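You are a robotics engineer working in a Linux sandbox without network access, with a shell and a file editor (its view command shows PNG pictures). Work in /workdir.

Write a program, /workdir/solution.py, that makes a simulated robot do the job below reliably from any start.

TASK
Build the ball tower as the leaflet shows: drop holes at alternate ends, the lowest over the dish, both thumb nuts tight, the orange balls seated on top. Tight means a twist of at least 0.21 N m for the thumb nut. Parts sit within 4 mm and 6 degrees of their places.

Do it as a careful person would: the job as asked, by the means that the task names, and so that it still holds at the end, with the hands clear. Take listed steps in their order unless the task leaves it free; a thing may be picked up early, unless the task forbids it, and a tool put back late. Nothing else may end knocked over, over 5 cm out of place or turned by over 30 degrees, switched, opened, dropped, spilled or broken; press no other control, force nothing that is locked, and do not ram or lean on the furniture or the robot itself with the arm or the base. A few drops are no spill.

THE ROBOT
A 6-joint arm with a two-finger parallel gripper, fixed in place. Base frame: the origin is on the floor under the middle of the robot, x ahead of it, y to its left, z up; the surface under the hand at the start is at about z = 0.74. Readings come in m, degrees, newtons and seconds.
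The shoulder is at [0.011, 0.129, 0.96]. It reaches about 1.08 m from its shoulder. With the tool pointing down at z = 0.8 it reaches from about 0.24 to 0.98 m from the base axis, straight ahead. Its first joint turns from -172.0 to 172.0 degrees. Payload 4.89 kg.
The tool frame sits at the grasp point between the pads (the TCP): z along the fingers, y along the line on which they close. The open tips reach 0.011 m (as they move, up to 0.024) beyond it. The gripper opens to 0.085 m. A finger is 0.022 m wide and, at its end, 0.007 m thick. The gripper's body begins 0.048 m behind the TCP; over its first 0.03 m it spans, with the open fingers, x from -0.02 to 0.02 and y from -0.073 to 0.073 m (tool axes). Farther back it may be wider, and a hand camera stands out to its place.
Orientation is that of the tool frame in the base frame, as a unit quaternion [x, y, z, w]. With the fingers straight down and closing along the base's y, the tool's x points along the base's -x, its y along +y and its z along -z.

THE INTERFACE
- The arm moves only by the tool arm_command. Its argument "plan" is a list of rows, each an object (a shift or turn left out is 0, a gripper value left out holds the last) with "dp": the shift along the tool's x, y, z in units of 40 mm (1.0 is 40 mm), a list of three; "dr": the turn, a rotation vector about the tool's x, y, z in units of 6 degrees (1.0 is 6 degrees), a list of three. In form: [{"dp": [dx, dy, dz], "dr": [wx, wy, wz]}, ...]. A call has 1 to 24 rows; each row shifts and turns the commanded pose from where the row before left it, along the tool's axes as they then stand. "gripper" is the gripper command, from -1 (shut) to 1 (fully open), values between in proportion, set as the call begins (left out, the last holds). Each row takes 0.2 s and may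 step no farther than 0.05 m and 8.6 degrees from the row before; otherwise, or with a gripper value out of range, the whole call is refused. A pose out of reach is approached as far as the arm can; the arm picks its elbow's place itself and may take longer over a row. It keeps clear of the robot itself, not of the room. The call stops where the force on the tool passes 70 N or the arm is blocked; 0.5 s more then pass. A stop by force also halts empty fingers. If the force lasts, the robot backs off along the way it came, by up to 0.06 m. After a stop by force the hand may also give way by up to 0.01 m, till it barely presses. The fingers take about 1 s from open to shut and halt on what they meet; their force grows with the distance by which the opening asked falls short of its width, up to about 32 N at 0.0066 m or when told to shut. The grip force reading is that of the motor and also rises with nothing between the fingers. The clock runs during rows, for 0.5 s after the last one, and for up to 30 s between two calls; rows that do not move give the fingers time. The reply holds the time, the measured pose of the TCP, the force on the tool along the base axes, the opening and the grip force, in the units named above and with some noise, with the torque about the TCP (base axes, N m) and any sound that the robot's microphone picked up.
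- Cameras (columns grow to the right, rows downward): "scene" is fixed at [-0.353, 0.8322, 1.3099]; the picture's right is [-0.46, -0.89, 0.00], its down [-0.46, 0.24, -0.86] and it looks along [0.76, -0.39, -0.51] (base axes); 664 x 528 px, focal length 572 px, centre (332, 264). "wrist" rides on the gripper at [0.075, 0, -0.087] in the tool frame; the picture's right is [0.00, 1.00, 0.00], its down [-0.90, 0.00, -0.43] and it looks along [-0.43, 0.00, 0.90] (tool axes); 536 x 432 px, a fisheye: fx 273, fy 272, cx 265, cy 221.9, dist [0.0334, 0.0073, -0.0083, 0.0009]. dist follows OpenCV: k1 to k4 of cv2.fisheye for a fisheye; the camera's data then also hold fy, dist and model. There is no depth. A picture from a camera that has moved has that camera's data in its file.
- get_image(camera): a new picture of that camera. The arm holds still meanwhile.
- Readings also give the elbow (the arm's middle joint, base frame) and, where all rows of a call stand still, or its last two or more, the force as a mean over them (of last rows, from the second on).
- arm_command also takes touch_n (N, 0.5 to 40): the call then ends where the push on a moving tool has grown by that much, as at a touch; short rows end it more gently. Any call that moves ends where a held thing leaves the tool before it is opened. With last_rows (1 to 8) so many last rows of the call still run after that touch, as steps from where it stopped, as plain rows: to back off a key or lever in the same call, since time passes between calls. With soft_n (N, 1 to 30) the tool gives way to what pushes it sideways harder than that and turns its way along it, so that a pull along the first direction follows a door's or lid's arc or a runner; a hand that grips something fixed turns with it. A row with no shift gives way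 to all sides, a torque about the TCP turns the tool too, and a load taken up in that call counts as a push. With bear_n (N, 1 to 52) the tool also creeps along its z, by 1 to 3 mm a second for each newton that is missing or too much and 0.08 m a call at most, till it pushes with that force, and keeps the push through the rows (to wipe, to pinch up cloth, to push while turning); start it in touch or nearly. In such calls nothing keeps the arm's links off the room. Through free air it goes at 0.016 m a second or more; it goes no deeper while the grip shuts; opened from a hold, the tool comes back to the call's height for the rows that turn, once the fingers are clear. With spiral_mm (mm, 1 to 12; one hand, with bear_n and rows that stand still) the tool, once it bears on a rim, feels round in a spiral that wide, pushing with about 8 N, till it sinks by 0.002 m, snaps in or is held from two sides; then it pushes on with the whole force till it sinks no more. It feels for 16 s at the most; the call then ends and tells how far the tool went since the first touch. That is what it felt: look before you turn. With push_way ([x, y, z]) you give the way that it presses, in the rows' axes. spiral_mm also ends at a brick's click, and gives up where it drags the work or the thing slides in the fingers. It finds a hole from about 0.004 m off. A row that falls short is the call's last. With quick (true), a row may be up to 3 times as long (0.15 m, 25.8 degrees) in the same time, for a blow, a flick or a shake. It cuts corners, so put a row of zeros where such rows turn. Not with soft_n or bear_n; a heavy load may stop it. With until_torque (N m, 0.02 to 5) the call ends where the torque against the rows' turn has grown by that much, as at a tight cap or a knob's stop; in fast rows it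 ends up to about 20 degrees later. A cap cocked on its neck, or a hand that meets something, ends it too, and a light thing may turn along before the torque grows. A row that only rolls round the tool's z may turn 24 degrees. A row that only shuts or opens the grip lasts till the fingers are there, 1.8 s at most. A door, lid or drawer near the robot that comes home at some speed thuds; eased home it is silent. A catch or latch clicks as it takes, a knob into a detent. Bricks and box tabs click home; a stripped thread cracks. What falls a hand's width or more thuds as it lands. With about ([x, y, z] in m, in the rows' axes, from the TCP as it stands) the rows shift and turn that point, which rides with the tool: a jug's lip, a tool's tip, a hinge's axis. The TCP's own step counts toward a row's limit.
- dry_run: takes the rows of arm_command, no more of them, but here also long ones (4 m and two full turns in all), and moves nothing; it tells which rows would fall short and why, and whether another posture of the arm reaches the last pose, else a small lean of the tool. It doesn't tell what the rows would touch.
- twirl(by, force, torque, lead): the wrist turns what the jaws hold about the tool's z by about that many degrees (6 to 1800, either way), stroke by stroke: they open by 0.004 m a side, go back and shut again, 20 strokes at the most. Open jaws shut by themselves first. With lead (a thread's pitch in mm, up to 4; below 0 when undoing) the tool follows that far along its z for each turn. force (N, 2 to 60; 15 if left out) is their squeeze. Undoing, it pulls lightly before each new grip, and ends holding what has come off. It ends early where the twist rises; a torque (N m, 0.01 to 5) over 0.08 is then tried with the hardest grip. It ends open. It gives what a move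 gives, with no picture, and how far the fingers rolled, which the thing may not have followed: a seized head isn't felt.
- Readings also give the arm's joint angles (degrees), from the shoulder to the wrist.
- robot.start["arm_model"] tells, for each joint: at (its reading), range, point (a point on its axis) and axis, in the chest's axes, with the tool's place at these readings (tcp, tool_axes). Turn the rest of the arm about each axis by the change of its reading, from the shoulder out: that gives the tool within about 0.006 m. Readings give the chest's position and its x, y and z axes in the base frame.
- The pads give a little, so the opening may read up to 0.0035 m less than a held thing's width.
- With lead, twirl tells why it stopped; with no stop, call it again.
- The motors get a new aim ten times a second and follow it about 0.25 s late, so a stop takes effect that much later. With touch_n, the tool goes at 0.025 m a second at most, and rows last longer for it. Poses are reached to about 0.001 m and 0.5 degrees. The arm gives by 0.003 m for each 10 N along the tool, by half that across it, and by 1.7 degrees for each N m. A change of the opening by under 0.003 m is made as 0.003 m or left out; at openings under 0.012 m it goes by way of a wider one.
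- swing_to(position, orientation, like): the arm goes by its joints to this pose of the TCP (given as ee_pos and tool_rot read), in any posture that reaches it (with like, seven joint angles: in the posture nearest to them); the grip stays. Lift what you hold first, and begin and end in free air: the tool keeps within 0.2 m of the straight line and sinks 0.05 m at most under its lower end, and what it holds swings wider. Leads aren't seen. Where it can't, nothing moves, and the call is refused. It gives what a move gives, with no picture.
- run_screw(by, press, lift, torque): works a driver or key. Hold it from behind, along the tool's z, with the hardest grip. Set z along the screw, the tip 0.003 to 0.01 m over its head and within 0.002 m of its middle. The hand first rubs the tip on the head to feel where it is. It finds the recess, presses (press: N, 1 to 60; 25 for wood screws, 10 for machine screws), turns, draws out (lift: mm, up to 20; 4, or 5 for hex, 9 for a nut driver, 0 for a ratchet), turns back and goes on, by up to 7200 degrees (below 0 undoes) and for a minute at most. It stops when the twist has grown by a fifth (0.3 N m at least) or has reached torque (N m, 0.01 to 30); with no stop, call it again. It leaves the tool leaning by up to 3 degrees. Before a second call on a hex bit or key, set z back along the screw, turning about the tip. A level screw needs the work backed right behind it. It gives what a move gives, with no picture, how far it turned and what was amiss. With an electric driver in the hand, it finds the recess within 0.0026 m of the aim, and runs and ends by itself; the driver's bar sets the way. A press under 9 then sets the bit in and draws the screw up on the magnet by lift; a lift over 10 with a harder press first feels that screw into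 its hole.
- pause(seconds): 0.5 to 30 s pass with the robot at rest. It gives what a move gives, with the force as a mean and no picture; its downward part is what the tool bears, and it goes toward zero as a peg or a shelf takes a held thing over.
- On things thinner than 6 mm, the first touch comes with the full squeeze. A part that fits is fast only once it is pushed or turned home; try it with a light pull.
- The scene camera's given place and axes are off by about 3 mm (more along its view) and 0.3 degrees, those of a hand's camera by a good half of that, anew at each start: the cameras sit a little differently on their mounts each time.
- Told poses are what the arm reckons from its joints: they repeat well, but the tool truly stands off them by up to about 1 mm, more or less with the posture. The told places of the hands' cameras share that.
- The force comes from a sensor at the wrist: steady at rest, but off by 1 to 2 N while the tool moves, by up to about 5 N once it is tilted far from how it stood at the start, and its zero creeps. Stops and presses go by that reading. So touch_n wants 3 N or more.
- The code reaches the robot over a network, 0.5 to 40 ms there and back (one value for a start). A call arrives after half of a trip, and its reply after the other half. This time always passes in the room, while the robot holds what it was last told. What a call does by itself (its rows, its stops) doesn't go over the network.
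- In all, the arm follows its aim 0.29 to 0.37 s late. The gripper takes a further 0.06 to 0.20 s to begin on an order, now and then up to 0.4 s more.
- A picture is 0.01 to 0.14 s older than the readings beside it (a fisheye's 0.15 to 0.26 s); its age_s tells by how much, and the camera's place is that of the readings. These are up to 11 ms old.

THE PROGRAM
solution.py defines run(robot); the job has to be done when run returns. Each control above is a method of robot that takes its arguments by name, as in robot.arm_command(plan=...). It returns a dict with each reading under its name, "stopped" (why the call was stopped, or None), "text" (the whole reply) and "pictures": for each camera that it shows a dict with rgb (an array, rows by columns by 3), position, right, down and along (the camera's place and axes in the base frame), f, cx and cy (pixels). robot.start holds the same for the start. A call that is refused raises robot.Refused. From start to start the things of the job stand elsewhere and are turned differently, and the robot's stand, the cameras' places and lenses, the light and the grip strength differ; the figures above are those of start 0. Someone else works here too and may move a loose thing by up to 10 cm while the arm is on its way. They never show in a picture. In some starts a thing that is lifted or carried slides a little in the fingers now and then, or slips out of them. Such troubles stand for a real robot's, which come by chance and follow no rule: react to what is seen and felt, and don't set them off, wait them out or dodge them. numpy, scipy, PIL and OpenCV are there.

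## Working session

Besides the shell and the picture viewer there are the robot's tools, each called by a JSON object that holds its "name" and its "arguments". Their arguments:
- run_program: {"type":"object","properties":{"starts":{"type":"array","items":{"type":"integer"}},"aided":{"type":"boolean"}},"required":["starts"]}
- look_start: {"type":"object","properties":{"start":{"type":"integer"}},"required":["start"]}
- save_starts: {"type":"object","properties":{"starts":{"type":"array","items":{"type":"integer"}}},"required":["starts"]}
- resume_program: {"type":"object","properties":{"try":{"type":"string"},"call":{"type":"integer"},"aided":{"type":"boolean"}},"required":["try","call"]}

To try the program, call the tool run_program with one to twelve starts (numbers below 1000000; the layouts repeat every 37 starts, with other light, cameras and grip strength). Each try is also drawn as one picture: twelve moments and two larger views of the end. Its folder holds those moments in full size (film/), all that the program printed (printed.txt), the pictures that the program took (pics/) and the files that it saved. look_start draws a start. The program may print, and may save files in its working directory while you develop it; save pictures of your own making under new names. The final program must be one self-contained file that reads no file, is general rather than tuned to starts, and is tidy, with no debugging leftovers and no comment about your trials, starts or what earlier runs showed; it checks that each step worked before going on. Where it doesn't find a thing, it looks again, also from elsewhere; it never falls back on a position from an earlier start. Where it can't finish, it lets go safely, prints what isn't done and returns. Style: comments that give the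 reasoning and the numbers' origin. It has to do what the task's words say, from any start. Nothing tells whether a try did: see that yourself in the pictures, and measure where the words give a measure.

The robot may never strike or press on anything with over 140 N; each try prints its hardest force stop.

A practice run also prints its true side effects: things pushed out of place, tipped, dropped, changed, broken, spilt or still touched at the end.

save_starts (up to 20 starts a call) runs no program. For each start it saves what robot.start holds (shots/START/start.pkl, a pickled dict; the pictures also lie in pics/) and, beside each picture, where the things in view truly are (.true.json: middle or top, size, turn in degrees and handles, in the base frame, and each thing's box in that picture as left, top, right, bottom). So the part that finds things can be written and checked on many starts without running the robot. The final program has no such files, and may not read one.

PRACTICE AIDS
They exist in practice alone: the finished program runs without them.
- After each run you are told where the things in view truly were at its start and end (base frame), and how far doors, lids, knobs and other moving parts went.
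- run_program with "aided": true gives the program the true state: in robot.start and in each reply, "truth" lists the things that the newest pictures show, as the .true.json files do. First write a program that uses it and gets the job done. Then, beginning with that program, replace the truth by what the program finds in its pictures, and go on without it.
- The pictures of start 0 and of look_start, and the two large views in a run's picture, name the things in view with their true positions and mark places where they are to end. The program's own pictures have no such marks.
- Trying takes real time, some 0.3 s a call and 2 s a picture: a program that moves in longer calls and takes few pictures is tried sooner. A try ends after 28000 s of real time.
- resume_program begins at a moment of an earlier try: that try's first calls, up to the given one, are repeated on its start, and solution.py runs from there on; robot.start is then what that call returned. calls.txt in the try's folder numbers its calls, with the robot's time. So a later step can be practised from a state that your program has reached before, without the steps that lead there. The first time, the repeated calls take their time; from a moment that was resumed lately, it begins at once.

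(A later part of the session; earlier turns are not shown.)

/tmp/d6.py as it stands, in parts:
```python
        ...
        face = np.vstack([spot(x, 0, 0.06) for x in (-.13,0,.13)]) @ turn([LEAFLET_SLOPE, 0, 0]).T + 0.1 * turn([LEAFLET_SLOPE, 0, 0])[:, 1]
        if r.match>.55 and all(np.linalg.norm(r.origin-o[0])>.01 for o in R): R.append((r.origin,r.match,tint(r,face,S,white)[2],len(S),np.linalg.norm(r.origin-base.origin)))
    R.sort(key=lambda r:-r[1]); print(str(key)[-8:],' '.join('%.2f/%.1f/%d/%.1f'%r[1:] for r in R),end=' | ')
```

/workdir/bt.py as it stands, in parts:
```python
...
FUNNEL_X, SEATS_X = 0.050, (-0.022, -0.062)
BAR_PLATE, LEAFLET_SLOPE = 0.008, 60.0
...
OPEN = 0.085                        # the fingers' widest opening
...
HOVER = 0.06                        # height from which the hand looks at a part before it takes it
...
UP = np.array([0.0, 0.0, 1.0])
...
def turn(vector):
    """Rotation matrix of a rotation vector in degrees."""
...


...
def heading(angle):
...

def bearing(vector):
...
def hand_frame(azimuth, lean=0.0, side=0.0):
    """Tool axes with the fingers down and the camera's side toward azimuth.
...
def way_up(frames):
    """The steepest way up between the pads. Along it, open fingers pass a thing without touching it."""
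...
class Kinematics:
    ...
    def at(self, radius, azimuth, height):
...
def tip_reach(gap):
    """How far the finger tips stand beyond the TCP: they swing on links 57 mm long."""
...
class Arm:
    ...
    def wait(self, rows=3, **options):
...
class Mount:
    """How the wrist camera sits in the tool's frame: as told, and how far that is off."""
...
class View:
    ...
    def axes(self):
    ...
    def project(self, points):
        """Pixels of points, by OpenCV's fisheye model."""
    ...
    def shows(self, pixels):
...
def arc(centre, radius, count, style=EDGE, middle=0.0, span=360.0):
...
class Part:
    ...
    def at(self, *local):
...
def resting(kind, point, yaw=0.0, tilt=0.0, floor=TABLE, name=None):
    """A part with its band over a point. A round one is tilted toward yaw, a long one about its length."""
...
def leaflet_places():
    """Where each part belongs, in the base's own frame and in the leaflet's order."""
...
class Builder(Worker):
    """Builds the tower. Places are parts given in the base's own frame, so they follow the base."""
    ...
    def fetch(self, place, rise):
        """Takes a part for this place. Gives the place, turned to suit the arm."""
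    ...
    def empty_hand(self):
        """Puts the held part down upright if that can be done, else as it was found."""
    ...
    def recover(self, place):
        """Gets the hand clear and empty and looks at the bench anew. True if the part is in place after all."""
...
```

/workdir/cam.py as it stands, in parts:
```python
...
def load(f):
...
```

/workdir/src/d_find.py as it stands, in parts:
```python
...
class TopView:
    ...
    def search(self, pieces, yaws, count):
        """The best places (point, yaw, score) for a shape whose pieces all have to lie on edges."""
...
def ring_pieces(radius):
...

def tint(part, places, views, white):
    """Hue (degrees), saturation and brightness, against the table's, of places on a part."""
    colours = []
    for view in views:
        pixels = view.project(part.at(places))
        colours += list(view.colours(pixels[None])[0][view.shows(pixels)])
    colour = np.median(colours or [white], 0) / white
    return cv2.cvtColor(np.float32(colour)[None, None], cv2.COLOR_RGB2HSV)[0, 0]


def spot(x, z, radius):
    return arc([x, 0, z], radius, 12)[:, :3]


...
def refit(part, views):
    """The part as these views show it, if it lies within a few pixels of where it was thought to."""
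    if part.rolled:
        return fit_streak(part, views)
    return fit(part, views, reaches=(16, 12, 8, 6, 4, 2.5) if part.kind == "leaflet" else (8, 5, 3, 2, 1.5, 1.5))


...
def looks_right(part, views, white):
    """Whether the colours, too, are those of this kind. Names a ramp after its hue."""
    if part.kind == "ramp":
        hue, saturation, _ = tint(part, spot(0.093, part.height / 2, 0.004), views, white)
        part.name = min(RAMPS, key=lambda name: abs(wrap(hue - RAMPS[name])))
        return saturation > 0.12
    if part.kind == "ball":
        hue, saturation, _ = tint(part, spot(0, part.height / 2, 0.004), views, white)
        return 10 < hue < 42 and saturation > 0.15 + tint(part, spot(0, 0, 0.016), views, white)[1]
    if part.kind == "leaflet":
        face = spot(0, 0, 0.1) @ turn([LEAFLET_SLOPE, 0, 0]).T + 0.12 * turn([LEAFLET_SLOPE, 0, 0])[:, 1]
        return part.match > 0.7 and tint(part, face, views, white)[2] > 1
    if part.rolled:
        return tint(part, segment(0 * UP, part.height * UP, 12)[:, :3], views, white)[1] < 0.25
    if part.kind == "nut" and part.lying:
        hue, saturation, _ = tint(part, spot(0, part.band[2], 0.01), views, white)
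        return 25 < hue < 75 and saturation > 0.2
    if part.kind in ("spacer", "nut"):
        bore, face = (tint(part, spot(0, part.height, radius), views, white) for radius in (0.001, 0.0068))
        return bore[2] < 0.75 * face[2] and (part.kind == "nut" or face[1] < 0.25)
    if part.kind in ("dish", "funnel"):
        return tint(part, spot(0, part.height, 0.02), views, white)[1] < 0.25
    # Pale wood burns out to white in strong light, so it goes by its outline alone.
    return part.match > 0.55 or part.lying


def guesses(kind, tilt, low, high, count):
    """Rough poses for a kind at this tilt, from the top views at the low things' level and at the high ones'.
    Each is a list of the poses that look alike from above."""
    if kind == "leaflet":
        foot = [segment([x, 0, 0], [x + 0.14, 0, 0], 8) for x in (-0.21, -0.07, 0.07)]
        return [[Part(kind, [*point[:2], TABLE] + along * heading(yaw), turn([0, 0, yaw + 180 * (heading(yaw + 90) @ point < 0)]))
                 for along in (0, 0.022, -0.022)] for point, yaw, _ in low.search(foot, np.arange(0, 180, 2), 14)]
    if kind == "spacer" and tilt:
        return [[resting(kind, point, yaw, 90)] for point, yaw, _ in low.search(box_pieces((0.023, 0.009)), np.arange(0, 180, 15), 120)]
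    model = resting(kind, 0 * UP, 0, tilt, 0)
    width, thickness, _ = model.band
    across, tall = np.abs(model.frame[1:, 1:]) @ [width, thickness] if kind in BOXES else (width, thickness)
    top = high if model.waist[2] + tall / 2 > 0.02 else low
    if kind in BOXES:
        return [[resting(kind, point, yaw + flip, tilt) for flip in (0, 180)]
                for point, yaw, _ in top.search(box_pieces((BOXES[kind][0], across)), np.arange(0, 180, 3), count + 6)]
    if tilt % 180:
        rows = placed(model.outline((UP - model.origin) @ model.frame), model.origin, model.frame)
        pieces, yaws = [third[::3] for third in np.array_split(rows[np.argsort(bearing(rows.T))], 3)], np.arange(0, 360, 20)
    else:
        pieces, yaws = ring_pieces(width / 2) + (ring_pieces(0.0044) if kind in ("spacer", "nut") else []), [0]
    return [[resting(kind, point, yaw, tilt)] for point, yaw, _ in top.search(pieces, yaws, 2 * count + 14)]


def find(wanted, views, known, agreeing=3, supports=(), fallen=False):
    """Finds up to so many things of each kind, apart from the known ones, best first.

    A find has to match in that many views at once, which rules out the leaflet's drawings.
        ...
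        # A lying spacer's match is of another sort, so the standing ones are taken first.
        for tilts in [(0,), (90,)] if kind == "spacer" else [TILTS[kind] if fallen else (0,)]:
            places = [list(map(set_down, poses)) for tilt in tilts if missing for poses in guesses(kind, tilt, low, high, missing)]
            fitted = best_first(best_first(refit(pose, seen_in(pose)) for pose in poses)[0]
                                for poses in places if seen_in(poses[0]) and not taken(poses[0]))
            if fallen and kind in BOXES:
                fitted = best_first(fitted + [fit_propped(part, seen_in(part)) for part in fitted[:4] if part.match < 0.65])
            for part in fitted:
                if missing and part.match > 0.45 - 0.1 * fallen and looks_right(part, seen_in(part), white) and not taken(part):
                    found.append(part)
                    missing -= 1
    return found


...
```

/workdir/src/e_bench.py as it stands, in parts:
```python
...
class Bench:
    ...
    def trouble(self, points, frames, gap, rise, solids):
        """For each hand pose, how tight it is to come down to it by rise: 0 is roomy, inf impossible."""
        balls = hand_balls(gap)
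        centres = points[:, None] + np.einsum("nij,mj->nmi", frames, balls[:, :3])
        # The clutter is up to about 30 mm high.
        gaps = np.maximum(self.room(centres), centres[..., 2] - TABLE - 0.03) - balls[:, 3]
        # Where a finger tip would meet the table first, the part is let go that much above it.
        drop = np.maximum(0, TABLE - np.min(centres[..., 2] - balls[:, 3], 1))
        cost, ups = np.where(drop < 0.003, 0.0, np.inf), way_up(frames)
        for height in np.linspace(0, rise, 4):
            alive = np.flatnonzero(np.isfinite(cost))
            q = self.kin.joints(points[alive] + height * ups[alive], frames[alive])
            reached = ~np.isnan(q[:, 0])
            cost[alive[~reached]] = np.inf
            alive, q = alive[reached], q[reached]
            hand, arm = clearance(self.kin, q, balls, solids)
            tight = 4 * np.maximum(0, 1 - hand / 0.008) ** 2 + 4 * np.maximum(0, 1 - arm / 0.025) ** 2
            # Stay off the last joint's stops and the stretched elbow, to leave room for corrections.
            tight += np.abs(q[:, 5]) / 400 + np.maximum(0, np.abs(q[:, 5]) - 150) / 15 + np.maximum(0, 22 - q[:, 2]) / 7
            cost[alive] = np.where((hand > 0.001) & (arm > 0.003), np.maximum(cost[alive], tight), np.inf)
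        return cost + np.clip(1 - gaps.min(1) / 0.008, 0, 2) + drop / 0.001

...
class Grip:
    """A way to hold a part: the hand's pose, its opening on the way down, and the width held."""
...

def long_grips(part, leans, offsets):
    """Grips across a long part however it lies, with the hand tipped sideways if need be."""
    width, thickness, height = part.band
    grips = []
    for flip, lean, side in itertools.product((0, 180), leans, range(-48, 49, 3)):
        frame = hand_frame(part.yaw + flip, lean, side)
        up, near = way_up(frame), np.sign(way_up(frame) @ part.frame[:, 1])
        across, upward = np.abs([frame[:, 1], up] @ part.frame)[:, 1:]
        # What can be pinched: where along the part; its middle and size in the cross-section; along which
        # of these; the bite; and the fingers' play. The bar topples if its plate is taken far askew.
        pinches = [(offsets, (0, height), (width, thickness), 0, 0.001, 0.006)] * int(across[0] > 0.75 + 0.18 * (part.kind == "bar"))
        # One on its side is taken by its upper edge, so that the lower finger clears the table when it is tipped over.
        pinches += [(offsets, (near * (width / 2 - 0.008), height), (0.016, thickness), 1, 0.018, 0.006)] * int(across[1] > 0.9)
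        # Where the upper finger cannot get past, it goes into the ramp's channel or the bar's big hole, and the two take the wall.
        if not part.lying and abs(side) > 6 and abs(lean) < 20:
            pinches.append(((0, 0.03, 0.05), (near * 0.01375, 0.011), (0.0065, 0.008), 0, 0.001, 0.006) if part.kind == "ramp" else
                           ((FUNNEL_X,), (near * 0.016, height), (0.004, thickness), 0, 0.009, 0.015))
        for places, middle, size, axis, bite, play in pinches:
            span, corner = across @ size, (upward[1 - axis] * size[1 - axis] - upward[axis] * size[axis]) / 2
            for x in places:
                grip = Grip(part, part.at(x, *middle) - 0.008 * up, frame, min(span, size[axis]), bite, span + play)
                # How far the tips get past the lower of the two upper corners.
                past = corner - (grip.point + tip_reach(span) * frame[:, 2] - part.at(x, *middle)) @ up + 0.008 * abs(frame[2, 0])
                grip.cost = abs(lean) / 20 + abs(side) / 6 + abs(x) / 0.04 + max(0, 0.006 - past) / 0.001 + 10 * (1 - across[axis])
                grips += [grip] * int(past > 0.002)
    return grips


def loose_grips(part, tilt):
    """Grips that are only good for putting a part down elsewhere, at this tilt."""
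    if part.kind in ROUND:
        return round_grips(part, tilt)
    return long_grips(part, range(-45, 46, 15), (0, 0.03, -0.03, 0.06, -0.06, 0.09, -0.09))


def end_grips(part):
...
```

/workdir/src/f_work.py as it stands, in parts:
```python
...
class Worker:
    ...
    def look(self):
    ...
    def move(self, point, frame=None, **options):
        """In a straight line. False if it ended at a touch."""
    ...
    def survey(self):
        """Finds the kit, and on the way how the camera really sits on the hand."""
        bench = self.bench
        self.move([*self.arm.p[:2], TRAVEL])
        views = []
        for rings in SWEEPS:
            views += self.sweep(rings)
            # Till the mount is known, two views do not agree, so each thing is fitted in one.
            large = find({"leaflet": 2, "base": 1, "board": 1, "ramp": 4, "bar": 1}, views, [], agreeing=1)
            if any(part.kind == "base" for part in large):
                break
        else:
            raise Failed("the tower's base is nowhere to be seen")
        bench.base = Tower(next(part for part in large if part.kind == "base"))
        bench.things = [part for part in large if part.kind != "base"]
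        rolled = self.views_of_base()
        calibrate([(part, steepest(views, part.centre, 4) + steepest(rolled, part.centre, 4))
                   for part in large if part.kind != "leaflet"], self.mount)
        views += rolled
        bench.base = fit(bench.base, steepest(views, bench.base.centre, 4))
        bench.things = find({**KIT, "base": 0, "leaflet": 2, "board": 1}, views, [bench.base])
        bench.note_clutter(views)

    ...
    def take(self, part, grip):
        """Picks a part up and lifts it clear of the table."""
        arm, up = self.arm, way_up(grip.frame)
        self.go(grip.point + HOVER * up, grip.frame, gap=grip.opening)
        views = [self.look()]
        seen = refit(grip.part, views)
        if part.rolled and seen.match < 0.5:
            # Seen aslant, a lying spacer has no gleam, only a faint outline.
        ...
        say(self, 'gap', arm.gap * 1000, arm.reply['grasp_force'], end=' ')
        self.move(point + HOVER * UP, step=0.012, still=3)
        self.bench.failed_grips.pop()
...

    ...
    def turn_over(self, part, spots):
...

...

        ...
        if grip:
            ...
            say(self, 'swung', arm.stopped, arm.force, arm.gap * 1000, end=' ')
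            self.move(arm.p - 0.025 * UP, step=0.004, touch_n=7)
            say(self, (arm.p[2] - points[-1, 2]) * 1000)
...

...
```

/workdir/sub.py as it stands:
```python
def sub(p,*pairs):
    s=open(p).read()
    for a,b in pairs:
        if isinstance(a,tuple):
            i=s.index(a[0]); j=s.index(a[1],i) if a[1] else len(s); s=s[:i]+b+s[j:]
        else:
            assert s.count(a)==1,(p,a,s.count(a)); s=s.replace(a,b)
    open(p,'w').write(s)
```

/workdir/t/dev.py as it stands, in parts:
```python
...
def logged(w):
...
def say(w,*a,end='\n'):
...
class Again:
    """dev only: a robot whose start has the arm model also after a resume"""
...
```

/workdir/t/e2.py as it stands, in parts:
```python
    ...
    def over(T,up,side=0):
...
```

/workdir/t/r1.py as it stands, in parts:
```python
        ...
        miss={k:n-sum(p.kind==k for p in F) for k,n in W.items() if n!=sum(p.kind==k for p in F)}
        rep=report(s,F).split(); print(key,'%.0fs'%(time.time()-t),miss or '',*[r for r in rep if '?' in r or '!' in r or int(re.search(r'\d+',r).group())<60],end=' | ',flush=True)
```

```bash
cd /workdir && python3 - <<'E'
from sub import sub
sub('src/d_find.py',
("""        return [[resting(kind, point, yaw + flip, tilt) for flip in (0, 180)]
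""","""        # A groove or a shadow may have been taken for a side, so the guess is also tried a little beside.
        return [[resting(kind, point + aside * heading(yaw + 90), yaw + flip, tilt) for flip in (0, 180) for aside in (0, 0.007, -0.007)]
"""),
(("def tint(","def spot("),
'''def colours_at(part, places, views):
    pixels = [view.project(part.at(places)) for view in views]
    return [colour for view, own in zip(views, pixels) for colour in view.colours(own[None])[0][view.shows(own)]]


def tint(part, places, views, white):
    """Hue (degrees), saturation and brightness, against the table's, of places on a part."""
    colour = np.median(colours_at(part, places, views) or [white], 0) / white
    return cv2.cvtColor(np.float32(colour)[None, None], cv2.COLOR_RGB2HSV)[0, 0]


'''),
(("""        face = spot(0, 0, 0.1) @""","""    if part.rolled:
        return tint"""),
"""        # Its print tells it from the wall behind the table.
        colours = colours_at(part, arc([0, 0.12, 0], 0.1, 100)[:, :3] @ turn([LEAFLET_SLOPE, 0, 0]).T, views)
        return part.match > 0.65 and len(colours) > 30 and np.mean(np.abs(np.diff(colours, axis=0)) / white) > 0.04
"""))
E
./build.sh t/dev.py t/e12.py; sed -i 's/tint(r,face,S,white)\[2\]/10*np.mean(np.abs(np.diff(colours_at(r, arc([0, 0.12, 0], 0.1, 100)[:, :3] @ turn([LEAFLET_SLOPE, 0, 0]).T, S) or [white]*2,axis=0))\/white)/; s/R.sort(key=lambda r:-r\[1\]);/R=[r for r in R if r[1]>.62]; R.sort(key=lambda r:-r[1]);/' /tmp/d6.py; python3 /tmp/d6.py 0 > /tmp/r0.txt & python3 /tmp/d6.py 1 > /tmp/r1.txt; wait; cat /tmp/r0.txt /tmp/r1.txt
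```

```text
0 0.92/1.2/6/0.3 0.68/0.8/2/0.8 0.66/0.2/2/0.6 | 8 0.83/1.2/6/0.3 | 12 0.92/1.4/6/0.3 0.89/1.0/3/0.9 | 16 0.93/1.5/6/0.3 0.83/0.1/2/0.5 0.74/0.2/6/0.4 0.64/0.2/3/0.4 | 38 0.91/1.0/6/0.4 0.66/0.8/2/0.9 | 40 0.76/1.2/6/0.3 | 43 0.93/1.2/6/0.3 0.88/0.9/3/0.8 0.76/0.0/2/0.5 | 47 0.81/0.6/6/0.3 | 51 0.85/1.1/6/0.3 0.69/0.1/6/0.5 | 54 0.88/1.1/6/0.3 0.88/0.8/3/0.7 0.76/0.1/3/0.6 | 56 0.91/1.0/6/0.4 0.89/0.7/2/0.9 0.84/0.1/2/0.6 0.63/0.1/5/0.5 | 58 0.94/1.3/6/0.3 0.67/0.8/3/0.8 | 60 0.93/1.1/6/0.3 | 62 0.93/1.2/6/0.3 | 64 0.93/1.1/6/0.5 0.90/0.7/2/1.0 | 66 0.91/1.3/6/0.4 0.90/0.9/5/0.9 | 69 0.93/1.3/6/0.4 | 71 0.94/1.3/6/0.2 | 73 0.93/1.0/6/0.3 0.88/0.7/2/0.8 0.73/0.1/2/0.5 0.70/0.2/2/0.5 | 3_start0 0.87/1.1/6/0.3 0.71/0.2/3/0.5 0.64/0.8/2/0.8 | _start60 0.93/1.2/6/0.3 | _start71 0.94/1.3/6/0.2 | 5 0.93/1.1/6/0.4 0.88/0.8/1/0.9 | 9 0.92/1.3/6/0.3 0.66/0.1/5/0.5 | 13 0.87/1.4/6/0.3 | 30 0.92/1.4/6/0.3 0.90/0.9/4/0.8 0.73/0.2/4/0.6 | 39 0.93/1.2/6/0.4 | 41 0.90/1.3/6/0.3 | 44 0.92/1.1/6/0.4 0.87/0.5/5/0.7 0.64/0.9/3/0.7 | 48 0.91/1.0/6/0.4 | 52 0.91/0.7/3/0.9 0.85/0.7/6/0.4 0.70/0.2/4/0.5 0.68/0.1/4/0.6 0.63/0.9/4/0.9 | 55 0.91/1.1/6/0.4 0.90/0.8/2/0.9 0.63/0.0/4/0.6 | 57 0.93/1.2/6/0.4 0.84/0.1/2/0.6 0.75/0.2/5/0.5 0.67/0.1/6/0.5 0.64/1.0/3/0.8 | 59 0.91/0.9/6/0.3 | 61 0.93/1.3/6/0.4 | 63 0.93/1.2/6/0.4 0.88/0.7/2/0.8 0.64/0.2/4/0.6 | 65 0.92/1.4/6/0.4 0.91/0.8/5/0.9 0.80/0.1/1/0.9 0.76/0.1/2/0.7 | 68 0.90/0.7/5/0.8 0.89/1.2/6/0.4 | 70 0.92/1.1/6/0.4 | 72 0.93/1.2/6/0.3 | 84 0.90/0.7/2/0.8 0.90/1.1/6/0.3 0.76/0.1/2/0.6 | _start41 0.90/1.3/6/0.3 | _start64 0.93/1.1/6/0.5 0.90/0.7/2/1.0 | 3_start8 0.93/1.1/6/0.3 | 
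```

```bash
cd /workdir && python3 - <<'E'
from sub import sub
sub('src/d_find.py',
("part.match > 0.65 and len(colours) > 30 and np.mean(np.abs(np.diff(colours, axis=0)) / white) > 0.04","part.match > 0.62 and len(colours) > 30 and np.mean(np.abs(np.diff(colours, axis=0)) / white) > 0.035"),
("""        pieces, yaws = ring_pieces(width / 2) + (ring_pieces(0.0044) if kind in ("spacer", "nut") else []), [0]
    return [[resting(kind, point, yaw, tilt)] for point, yaw, _ in top.search(pieces, yaws, 2 * count + 14)]
""","""        pieces, yaws = ring_pieces(width / 2) + (ring_pieces(0.0044) if kind in ("spacer", "nut") else []), [0]
    places = top.search(pieces, yaws, 2 * count + 14)
    if kind == "spacer":
        # On a tray that glares, only the bore shows from above.
        places += top.search(ring_pieces(0.0044), yaws, 60)
    return [[resting(kind, point, yaw, tilt)] for point, yaw, _ in places]
"""))
sub('src/f_work.py',
("""            if any(part.kind == "base" for part in large):
                break
        else:
            raise""","""            if {"base", "leaflet"} <= {part.kind for part in large}:
                break
        if not any(part.kind == "base" for part in large):
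            raise"""))
E
./build.sh t/dev.py t/e12.py; sed -i "s/if '?' in r or/if '?' in r and 'bal' not in r or/" t/r1.py; python3 t/r1.py 0 > /tmp/r0.txt & python3 t/r1.py 1 > /tmp/r1.txt; wait; cat /tmp/r0.txt /tmp/r1.txt | sed "s/{'leaflet': 1}/l1/g"
```

```text
0 8s  | 8 8s l1 | 12 7s  | 16 8s l1 | 38 7s  | 40 8s l1 | 43 7s  | 47 7s l1 | 51 8s l1 | 54 7s  | 56 7s  | 58 7s  | 60 7s l1 | 62 8s l1 | 64 8s  | 66 8s  | 69 8s l1 | 71 8s l1 | 73 8s  | 043_start0 9s  | 043_start60 8s l1 | 043_start71 8s l1 | 5 8s  | 9 9s l1 | 13 8s l1 | 30 7s  | 39 8s l1 | 41 7s l1 | 44 8s  | 48 8s l1 | 52 7s  | 55 7s  | 57 7s  | 59 8s l1 | 61 8s l1 | 63 8s  | 65 8s  spa?47 | 68 8s  | 70 7s l1 | 72 8s l1 | 84 8s  | 043_start41 8s l1 | 043_start64 8s  | 043_start8 8s l1 | 
```

```bash
cd /workdir && python3 - <<'E'
from sub import sub
sub('src/d_find.py',("part.match > 0.45 - 0.1 * fallen","part.match > (0.35 if fallen else 0.52)"))
sub('src/e_bench.py',
(("def long_grips(","def loose_grips("),
'''def long_grips(part, leans, offsets):
    """Grips across a long part however it lies, with the hand tipped sideways if need be."""
    width, thickness, height = part.band
    grips = []
    for flip, lean, side in itertools.product((0, 180), leans, range(-48, 49, 3)):
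        frame = hand_frame(part.yaw + flip, lean, side)
        up, near = way_up(frame), np.sign(way_up(frame) @ part.frame[:, 1])
        across, upward = np.abs([frame[:, 1], up] @ part.frame)[:, 1:]

        def pinch(places, middle, size, axis=0, bite=0.001, play=0.006, sink=0.008):
            """Adds grips at these places along the part, on a piece of its cross-section, along one of that piece's axes."""
            span, corner = across @ size, (upward[1 - axis] * size[1 - axis] - upward[axis] * size[axis]) / 2
            # More askew than the piece's diagonal and 9 degrees for friction, the pads may roll it out.
            rolls = bearing([across[axis], across[1 - axis]]) > bearing([size[axis], size[1 - axis]]) + 9
            for x in places if across[axis] > 0.65 else ():
                grip = Grip(part, part.at(x, *middle) - sink * up, frame, min(span, size[axis]), bite, span + play)
                # How far the tips get past the lower of the two upper corners.
                past = corner - (grip.point + tip_reach(span) * frame[:, 2] - part.at(x, *middle)) @ up + 0.008 * abs(frame[2, 0])
                grip.cost = abs(lean) / 20 + abs(side) / 6 + abs(x) / 0.04 + max(0, 0.006 - past) / 0.001 + 10 * (1 - across[axis] + rolls)
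                grips.extend([grip] * int(past > 0.002))

        pinch(offsets, (0, height), (width, thickness))
        if across[1] > 0.9:
            # One on its side is taken by its upper edge, so that the lower finger clears the table when it is tipped over.
            pinch(offsets, (near * (width / 2 - 0.008), height), (0.016, thickness), axis=1, bite=0.018)
        # Where the upper finger cannot get past, it goes into the ramp's channel or the bar's big hole, and the two take the wall.
        elif part.kind == "ramp" and not part.lying and abs(side) > 6 and abs(lean) < 20:
            pinch((0, 0.03, 0.05), (near * 0.01375, 0.011), (0.0065, 0.008))
        elif part.kind == "bar" and not part.lying and abs(side) > 6 and abs(lean) < 35:
            # A leaning finger only fits into the hole with a corner.
            pinch((FUNNEL_X,), (near * 0.016, height), (0.004, thickness), play=0.015, sink=0.008 - 0.0004 * abs(lean))
    return grips


'''),
("long_grips(part, range(-45, 46, 15),","long_grips(part, range(-50, 51, 10),"))
E
./build.sh t/dev.py t/e12.py;  python3 mock.py 41 60 71 9 48 | cut -c1-250 & python3 mock.py 8 64 16 5 59 | cut -c1-250; wait
```

```text
41 L4 ok 1096s cpu12 low 19 mean 246 rest 121 max 227 bar(9,24W) down nut(-45,0) down
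60 L23 ok 1148s cpu18 low 19 mean 184 rest 140 max 244 yell(0,9W) down spac(24,0) bar(18,27W) down funn(-48,0)
71 L34 ok 1111s cpu15 low 15 mean 221 rest 142 max 247 blue(-8,33W) down bar(40,0) down
9 L9 ok 1110s cpu20 low 20 mean 206 rest 117 max 223 red(0,-27W) down spacL(-38,0) down bar(-10,6) down
48 L11 ok 1116s cpu15 low 18 mean 210 rest 134 max 238 yell(0,24W) down spacL(-32,0) down
8 L8 ok 1109s cpu16 low 22 mean 214 rest 133 max 260 spacL(45,0) down bar(17,30W) down nut(-26,0) down
64 L27 ok 1108s cpu19 low 15 mean 347 rest 120 max 237 yell(-10,9) short@yell down short@yell bar(38,-15) down
16 L16 ok 1189s cpu19 low 20 mean 218 rest 104 max 172 base [-33.54 -28.48  -0.     0.     0.     0.  ] 0.02312759754704398 0.8564813093940951 base 0.0 [0. 0. 0.] spacL(-38,0) down blue(0,30W) down bar(0,18) down
5 L5 ok 1067s cpu16 low 20 mean 177 rest 118 max 172 yell(0,21W) down spacL(-38,0) down bar(24,0)
59 L22 ok 1093s cpu15 low 20 mean 209 rest 120 max 192 yell(-10,9W) down
```

```bash
cd /workdir && python3 - <<'E'
from sub import sub
sub('src/e_bench.py',("4 * np.maximum(0, 1 - arm / 0.025) ** 2","8 * np.maximum(0, 1 - arm / 0.025) ** 2"))
sub('src/f_work.py',("self.move(point + HOVER * UP, step=0.012, still=3)","self.move(point + HOVER * np.append(up[:2], 1), step=0.012, still=3)"))
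E
./build.sh t/dev.py t/e12.py;  python3 mock.py 60 | cut -c1-250 & python3 mock.py 64 | cut -c1-250; wait; echo "{0:('043',104,'bar',1),71:('043',69,'blue',1),41:('043',72,0,1),60:('043',86,0,1),8:('043',96,'bar',1)}" > resume.txt; ./log.sh 043_start60 19 20 900 | grep -o '| t.*'
```

```text
60 L23 ok 1148s cpu18 low 19 mean 194 rest 138 max 241 yell(0,9W) down bar(24,36W) down funn(-48,0)
64 L27 ok 1109s cpu19 low 15 mean 340 rest 126 max 237 yell(-10,9) down blue(-32,0) bar(38,-15) down
| t797 c377 v86
```

{"name": "resume_program", "arguments": {"try": "043_start71", "call": 320, "aided": true}}

```text
start 71: the program ran to its end; ended at 925 s after 119 calls; force stops 0; side effects: none; picture: runs/046_start71/film.png
truly, at the start (base frame, m): tower base middle [0.59, 0.429, 0.851], turned -41.0 degrees; catch dish middle [0.445, 0.835, 0.748], turned -170.0 degrees; metal spacer middle [0.458, 0.521, 0.752], turned -172.0 degrees; metal spacer middle [0.412, 0.369, 0.752], turned 118.0 degrees; red tower ramp middle [0.798, 0.231, 0.747], turned -49.0 degrees; metal spacer middle [0.391, 0.433, 0.752], turned 166.0 degrees; metal spacer middle [0.605, 0.298, 0.752], turned 52.0 degrees; yellow tower ramp middle [0.848, 0.392, 0.747], turned -43.0 degrees; metal spacer middle [0.237, 0.739, 0.752], turned 142.0 degrees; metal spacer middle [0.484, 0.374, 0.752], turned 152.0 degrees; green tower ramp middle [0.659, 0.131, 0.747], turned -47.0 degrees; metal spacer middle [0.387, 0.602, 0.76], turned 155.0 degrees; metal spacer middle [0.352, 0.784, 0.752], turned 46.0 degrees; blue tower ramp middle [1.014, 0.458, 0.747], turned -63.0 degrees; top bar middle [0.995, 0.339, 0.754], turned 138.0 degrees; orange ball middle [0.261, 0.62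, 0.749], turned -30.0 degrees
truly, at the end (base frame, m): 
                                                                                                                                                                                                                                                                                                                                                                                                                                                                                                                                                                                                                                                                                                                                                                                                                                                                                                                                                                                                                                                                                                                                                                                                                                                                                                                                                                                                                                                                                                                                                                                                                                                                                                                                                                                                                                                                                                                                                                                                                                                                                                                                                                                                                                                                                                                                                                                                                             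                                                                                                                                                          
DONE cpu 27
```

{"name": "resume_program", "arguments": {"try": "043_start0", "call": 433, "aided": true}}

```text
start 0: the program ran to its end; ended at 1447 s after 235 calls; force stops 0; side effects: none; picture: runs/047_start0/film.png
truly, at the start (base frame, m): tower base middle [0.527, 0.424, 0.851], turned -46.0 degrees; catch dish middle [0.351, 0.789, 0.748], turned 38.0 degrees; metal spacer middle [0.359, 0.61, 0.748], turned 124.0 degrees; metal spacer middle [0.269, 0.573, 0.76], turned -137.0 degrees; red tower ramp middle [0.54, 0.079, 0.747], turned -59.0 degrees; metal spacer middle [0.362, 0.368, 0.752], turned -95.0 degrees; metal spacer middle [0.614, 0.477, 0.752], turned -74.0 degrees; yellow tower ramp middle [0.788, 0.355, 0.747], turned -44.0 degrees; metal spacer middle [0.471, 0.599, 0.752], turned 177.0 degrees; metal spacer middle [0.259, 0.52, 0.76], turned 31.0 degrees; green tower ramp middle [0.682, 0.116, 0.747], turned 133.0 degrees; metal spacer middle [0.587, 0.535, 0.752], turned -3.0 degrees; metal spacer middle [0.448, 0.323, 0.752], turned 173.0 degrees; blue tower ramp middle [0.724, 0.226, 0.747], turned 129.0 degrees; top bar middle [0.837, 0.509, 0.754], turned -178.0 degrees; orange ball middle [0.16, 0.778, 0.749], turned 72.0 degrees
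truly, at the end (base frame, m): tower base middle [0.527, 0.424, 0.851], turned -46.0 degrees; catch dish middle [0.574, 0.374, 0.769], turned 68.0 degrees; red tower ramp middle [0.527, 0.424, 0.792], turned -46.0 degrees; metal spacer middle [0.452, 0.502, 0.773], turned -30.0 degrees; yellow tower ramp middle [0.528, 0.423, 0.831], turned 134.0 degrees; metal spacer middle [0.453, 0.501, 0.851], turned 169.0 degrees; metal spacer middle [0.453, 0.501, 0.812], turned 4.0 degrees; green tower ramp middle [0.528, 0.424, 0.87], turned -46.0 degrees; metal spacer middle [0.452, 0.501, 0.89], turned -6.0 degrees; blue tower ramp middle [0.528, 0.423, 0.909], turned 134.0 degrees; top bar middle [0.527, 0.424, 0.931], turned -46.0 degrees; orange ball middle [0.16, 0.778, 0.749], turned 72.0 degrees; orange ball middle [0.22, 0.589, 0.755], turned 120.0 degrees; ball hopper middle [0.433, 0.769, 0.754], turned -142.0 degrees; thumb nut middle [0.412, 0.652, 0.747], turned 41.0 degrees; thumb nut middle [0.459, 0.698, 0.747], turned 8.0 degrees
                                                                                                                                                                                                                                                                                                                                                                                                                                                                                                                                                                                                                                                                                                                                                                                                                                                                                                                                                                                                                                                                                                                                                                                                                                                                                                                                                                                             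                                                                                                                                                                                                                                                                                                                                                                                                                                                                                                                                                                                                                                                                                                                                                                                                                                                                                                                                                                                                                                                                                                                                                                                          
DONE cpu 77
```

```bash
cd /workdir; ./log.sh 046_start71 0 30 330; echo; ./log.sh 047_start0 0 50 300
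```

```text
0 missing ramp 1 [(array([966.52, 431.84, 747.5]), 180, 0.72, 17)] | t686 c18 v6
1 inspect blue [966.5 431.8 747.5] 180 0.72 4 -> (array([966.47, 431.98, 747.5]), 180, 0.64) | t714 c28 v10
2 take blue 180 [0 -15] 0.72 [-0.8 0] gap 35.6 36.7 held 0.85 [-0.6 0.8 0.8] [0.3 -0.6 -0.2] low 246 0 put -0.28 | t748 c42 v12
3 missing ramp 1 [(array([748.58, 230. , 747.5]), 180, 0.9, 279)] | t760 c51 v15
4 inspect blue [748.6 230 747.5] 180 0.9 3 -> (array([748.53, 230.03, 747.5]), 180, 0.71) | t782 c58 v18
5 take blue 180 [-38 0] 0.88 [0.9 0.3] gap 34.1 33.2 held 0.9 [-0.9 0.6 0.3] [0 0.1 0] put -0.77 | t819 c73 v20
6 swung None [0.1 -0.3 1.3] 34.1 -1.87 | t830 c77 v20
7 missing ramp 1 [(array([750.39, 187.28, 747.5]), 0, 0.9, 264)] | t841 c85 v23
8 inspect blue [750.4 187.3 747.5] 0 0.9 4 -> (array([750.16, 187.01, 747.5]), 0, 0.68) | t869 c95 v27
9 take blue 0 [0 0] 0.84 [0.4 -0.4] gap 34.1 32.4 held 0.71 [-0.1 0.7 -0.2] [0 0.1 0.2] low 141 212 held 0.79 [0.1 -0.1 0.1] [0 0.1 0.1] held 0.79 [0 0.1 -0.3] [0 -0.3 0] sight 0.81 [-0.6 -0.1] 0.77 settle 1 [0.1 -0.1] -0.11  down 44.77 [0.2 0.3 0.1]  down 1.27 [0.1 0.2 0.2]  SEATED blue 0.78/0.8 | t925 c119 v32
10 DONE cpu 27

0 missing bar 1 [(array([841.99, 558.75, 754.]), 180, 0.69, 84)] | t920 c18 v6
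1 inspect bar [842.0 558.8 754] 180 0.69 4 -> (array([842.09, 559.24, 754.]), 180, 0.75) | t947 c27 v10
2 take bar 180 [0 3] 0.71 [0 0.4] gap 36.0 30.0 held 0.5 [0.1 -0.1 -1.0] [0.2 -0.4 0.2] put 0.17 | t982 c41 v12
3 missing bar 1 [(array([721.83, 273.07, 754.]), 180, 0.76, 206)] | t995 c50 v15
4 inspect bar [721.8 273.1 754] 180 0.76 4 -> (array([721.96, 273.69, 754.]), 180, 0.77) | t1033 c62 v19
5 take bar 180 [-38 0] 0.66 [0.4 0] gap 36.0 26.5 held 0.72 [0 0.4 -0.7] [0 0.2 -0.2] put -3.91 | t1071 c77 v21
6 swung None [1.3 -0.3 1.1] 35.6 -19.4 | t1083 c81 v21
7 missing bar 1 [(array([715.6 , 249.68, 754.]), 0, 0.85, 212)] | t1094 c89 v24
8 inspect bar [715.6 249.7 754] 0 0.85 4 -> (array([715.6 , 250.07, 754.]), 0, 0.77) | t1126 c98 v28
9 take bar 0 [0 0] 0.75 [0.2 0.2] gap 36.0 26.7 LOST at [0.7 0.2 0.8] Trying again, since the bar is not in the fingers.
10 MISHAP | t1143 c105 v29
11 missing bar 1 [(array([759.05, 297.71, 754.]), 180, 0.73, 175)] | t1176 c123 v36
12 inspect bar [759.0 297.7 754] 180 0.73 4 -> (array([759.05, 298.39, 754.]), 180, 0.76) | t1206 c132 v40
13 take bar 180 [38 0] 0.76 [0.2 0.4] gap 36.0 27.8 held 0.71 [0.1 -0.1 -0.6] [-0.2 -0.1 -0.3] put -1.42 | t1245 c147 v42
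14 swung None [1.5 0 1.5] 35.6 -19.34 | t1257 c151 v42
15 missing bar 1 [(array([765.68, 229.66, 754.]), 0, 0.79, 232)] | t1269 c160 v45
16 inspect bar [765.7 229.7 754] 0 0.79 4 -> (array([765.95, 230.27, 754.]), 0, 0.86) | t1299 c169 v49
17 take bar 0 [0 0] 0.8 [-0.1 0.3] gap 35.6 26.9 held 0.52 [0.8 0.2 -0.9] [0 -0 0.1] low 210 203 LOST at [0.7 0.4 0.8] Trying again, since the bar is not in the fingers.
18 MISHAP | t1321 c178 v51
19 missing bar 1 [(array([727.07, 340.33, 754.]), 0, 0.81, 140)] | t1359 c197 v58
20 inspect bar [727.1 340.3 754] 0 0.81 4 -> (array([727.02, 341. , 754.]), 0, 0.83) | t1389 c206 v62
21 take bar 0 [-6 0] 0.77 [-0.1 0.3] gap 36.0 26.3 held 0.66 [0 0.2 -0.7] [-0.1 0.2 -0] low 167 170 held 0.71 [-0.3 0 0.3] [0 0 0] held 0.72 [0.2 0.1 -0.2] [0 0.1 0] sight 0.69 [-0.4 0.3] 0.68 settle 7 [-0.2 0.2] 0.08  down 30.17 [0.3 0.1 0.4]  down -0.43 [0.1 0 1.2] STOP  SEATED bar 0.68/0.5 | t1447 c
22 DONE cpu 77
```

```bash
cd /workdir && python3 - <<'E'
from sub import sub
sub('src/f_work.py',("self.move(arm.p - 0.025 * UP, step=0.004, touch_n=7)","self.move(arm.p - 0.035 * UP, step=0.004, touch_n=7)"))
E
cat > t/e13.py <<'E'

def run(robot):
    """dev: after practice drops: survey, forget the dropped kinds, then fetch and put down each"""
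    s=int(os.getcwd().split('start')[1].split('_')[0]); names=eval(open('/workdir/resume.txt').read())[s]
    w=logged(Builder(Again(robot))); b=w.bench; t0=time.process_time(); res='DONE'
    s0=pickle.load(open('/workdir/shots/%d/start.pkl'%(s%37),'rb')); p=robot.get_image(camera='wrist')['pictures']['wrist']; w.mount=Mount(p,w.arm.p,w.arm.frame)
    w.arm.wait(4,gap=OPEN); w.survey(); say(w,'survey',' '.join('%s%s%d'%(p.name[:3],'L'*int(p.lying),100*p.match) for p in b.things))
    b.things=[p for p in b.things if p.name not in names]
    for name in names:
        place=[p for p in leaflet_places() if p.name==name][0]
        for _ in range(4):
            try:
                if _: w.recover(place)
                w.fetch(place,0.045); say(w,'FETCHED',name); w.empty_hand(); break
            except Mishap as e: say(w,'MISHAP',e)
            except Failed as e: say(w,'FAILED',e); w.look(); break
    print(' '*3000); print(res,'cpu %.0f'%(time.process_time()-t0))
E
echo "{39:['funnel','dish','ball','bar'],43:['funnel','bar','dish'],44:['funnel','red'],40:['green','funnel','dish']}" > resume.txt; ./build.sh t/dev.py t/e13.py; tail -qn1 runs/039_start*/calls.txt; ls -d runs/039*; ./lg.sh 038_start7 260 | tail -8
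```

```text
144 293.3 s get_image
115 230.2 s get_image
111 223.3 s get_image
145 278.8 s get_image
runs/039_start39
runs/039_start40
runs/039_start43
runs/039_start44
33 missing {'nut': 1} found [] | t1342 c589 v137
34 0.11/0.2 0.10/0.8 0.09/0.3 0.09/0.9 on rod 0.11 946.0 | t1342 c589 v137
35 missing {'nut': 1} found [] | t1378 c615 v150
36 missing {'nut': 1} found [] | t1378 c615 v150
37 missing {'nut': 1} found [] | t1444 c669 v177
38 missing {'nut': 1} found [] | t1444 c669 v177
39 FAILED no nut is to be seen | t1444 c669 v177
40 FAILED no nut is to be seen cpu 46
```

{"name": "resume_program", "arguments": {"try": "039_start39", "call": 144, "aided": true}}

```text
start 39: the program ran to its end; ended at 2467 s after 919 calls; force stops 0; side effects: none; picture: runs/048_start39/film.png
truly, at the start (base frame, m): tower base middle [0.369, 0.372, 0.851], turned -123.0 degrees; catch dish middle [0.307, 0.831, 0.748], turned 79.0 degrees; metal spacer middle [0.224, 0.467, 0.752], turned -144.0 degrees; metal spacer middle [0.521, 0.509, 0.752], turned -179.0 degrees; red tower ramp middle [0.716, 0.264, 0.747], turned -47.0 degrees; metal spacer middle [0.468, 0.645, 0.752], turned -132.0 degrees; metal spacer middle [0.592, 0.44, 0.752], turned 78.0 degrees; yellow tower ramp middle [0.793, 0.445, 0.747], turned 133.0 degrees; metal spacer middle [0.285, 0.616, 0.76], turned 119.0 degrees; metal spacer middle [0.158, 0.699, 0.752], turned -131.0 degrees; green tower ramp middle [0.578, 0.279, 0.747], turned 141.0 degrees; metal spacer middle [0.353, 0.493, 0.752], turned 37.0 degrees; metal spacer middle [0.119, 0.8, 0.752], turned 25.0 degrees; blue tower ramp middle [0.751, 0.368, 0.747], turned 132.0 degrees; top bar middle [0.678, 0.568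, 0.754], turned 38.0 degrees; orange ball middle [0.245, 0.523, 0.749], turned -13.0 degrees
truly, at the end (base frame, m): tower base middle [0.332, 0.38, 0.851], turned -106.0 degrees; catch dish middle [0.449, 0.362, 0.748], turned 36.0 degrees; metal spacer middle [0.224, 0.467, 0.752], turned -144.0 degrees; metal spacer middle [0.521, 0.509, 0.752], turned -179.0 degrees; red tower ramp middle [0.776, 0.275, 0.747], turned -34.0 degrees; metal spacer middle [0.468, 0.645, 0.752], turned -132.0 degrees; metal spacer middle [0.592, 0.44, 0.752], turned 78.0 degrees; yellow tower ramp middle [0.793, 0.445, 0.747], turned 133.0 degrees; metal spacer middle [0.285, 0.616, 0.76], turned 119.0 degrees; metal spacer middle [0.158, 0.699, 0.752], turned -131.0 degrees; green tower ramp middle [0.593, 0.266, 0.747], turned 156.0 degrees; metal spacer middle [0.316, 0.508, 0.752], turned 50.0 degrees; metal spacer middle [0.119, 0.8, 0.752], turned 25.0 degrees; blue tower ramp middle [0.751, 0.368, 0.747], turned 132.0 degrees; top bar middle [0.631, 0.544, 0.754], turned -135.0 degrees; orange ball middle [0.607, 0.278, 0.764], turned -58.0 degrees
                                                                                                                                                                                                                                                                                                                                                                                                                                                                                                                                                                                                                                                                                                                                                                                                                                                                                                                                                                                                                                                                                                                                                                                                                                                                               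                                                                                                                                                                                                                                                                                                                                                                                                                                                                                                                                                                                                                                                                                                                                                                                                                                                                                                                                                                                                                                                                                                                                                                                                                                                                                                       
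DONE cpu 260
```

{"name": "resume_program", "arguments": {"try": "039_start44", "call": 145, "aided": true}}

```text
start 44: the program ran to its end; ended at 591 s after 150 calls; force stops 0; side effects: none; picture: runs/049_start44/film.png
truly, at the start (base frame, m): tower base middle [0.378, 0.404, 0.851], turned -136.0 degrees; catch dish middle [0.408, 0.757, 0.748], turned 158.0 degrees; metal spacer middle [0.598, 0.462, 0.752], turned -104.0 degrees; metal spacer middle [0.381, 0.672, 0.76], turned -63.0 degrees; red tower ramp middle [0.748, 0.193, 0.747], turned -44.0 degrees; metal spacer middle [0.497, 0.407, 0.752], turned -7.0 degrees; metal spacer middle [0.27, 0.569, 0.748], turned 139.0 degrees; yellow tower ramp middle [0.818, 0.327, 0.747], turned 132.0 degrees; metal spacer middle [0.554, 0.54, 0.752], turned -139.0 degrees; metal spacer middle [0.164, 0.537, 0.752], turned -141.0 degrees; green tower ramp middle [0.601, 0.243, 0.747], turned -44.0 degrees; metal spacer middle [0.184, 0.727, 0.752], turned 129.0 degrees; metal spacer middle [0.634, 0.393, 0.752], turned 84.0 degrees; blue tower ramp middle [0.765, 0.277, 0.747], turned 131.0 degrees; top bar middle [0.859, 0.452, 0.754], turned -40.0 degrees; orange ball middle [0.255, 0.454, 0.749], turned -176.0 degrees
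truly, at the end (base frame, m): tower base middle [0.378, 0.404, 0.851], turned -136.0 degrees; catch dish middle [0.132, 0.614, 0.748], turned -180.0 degrees; metal spacer middle [0.598, 0.462, 0.752], turned -104.0 degrees; metal spacer middle [0.381, 0.672, 0.76], turned -63.0 degrees; red tower ramp middle [0.697, 0.169, 0.747], turned 165.0 degrees; metal spacer middle [0.497, 0.407, 0.752], turned -7.0 degrees; metal spacer middle [0.27, 0.569, 0.748], turned 139.0 degrees; yellow tower ramp middle [0.818, 0.327, 0.747], turned 132.0 degrees; metal spacer middle [0.554, 0.54, 0.752], turned -139.0 degrees; metal spacer middle [0.166, 0.538, 0.752], turned -143.0 degrees; green tower ramp middle [0.56, 0.266, 0.747], turned -21.0 degrees; metal spacer middle [0.184, 0.727, 0.752], turned 129.0 degrees; metal spacer middle [0.633, 0.397, 0.752], turned 82.0 degrees; blue tower ramp middle [0.765, 0.277, 0.747], turned 131.0 degrees; top bar middle [0.853, 0.456, 0.754], turned -35.0 degrees; orange ball middle [0.542, 0.306, 0.749], turned -90.0 degrees
                                                                                                                                                                                                                                                                                                                                                                                                                                                                                                                                                                                                                                                                                                                                                                                                                                                                                                                                                                                                                                                                                                                                                                                                                                                                                                                                                                           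                                                                                                                                                                                                                                                                                                                                                                                                                                                                                                                                                                                                                                                                                                                                                                                                                                                                                                                                                                                                                                                                                                                                                                                                            
DONE cpu 38
```

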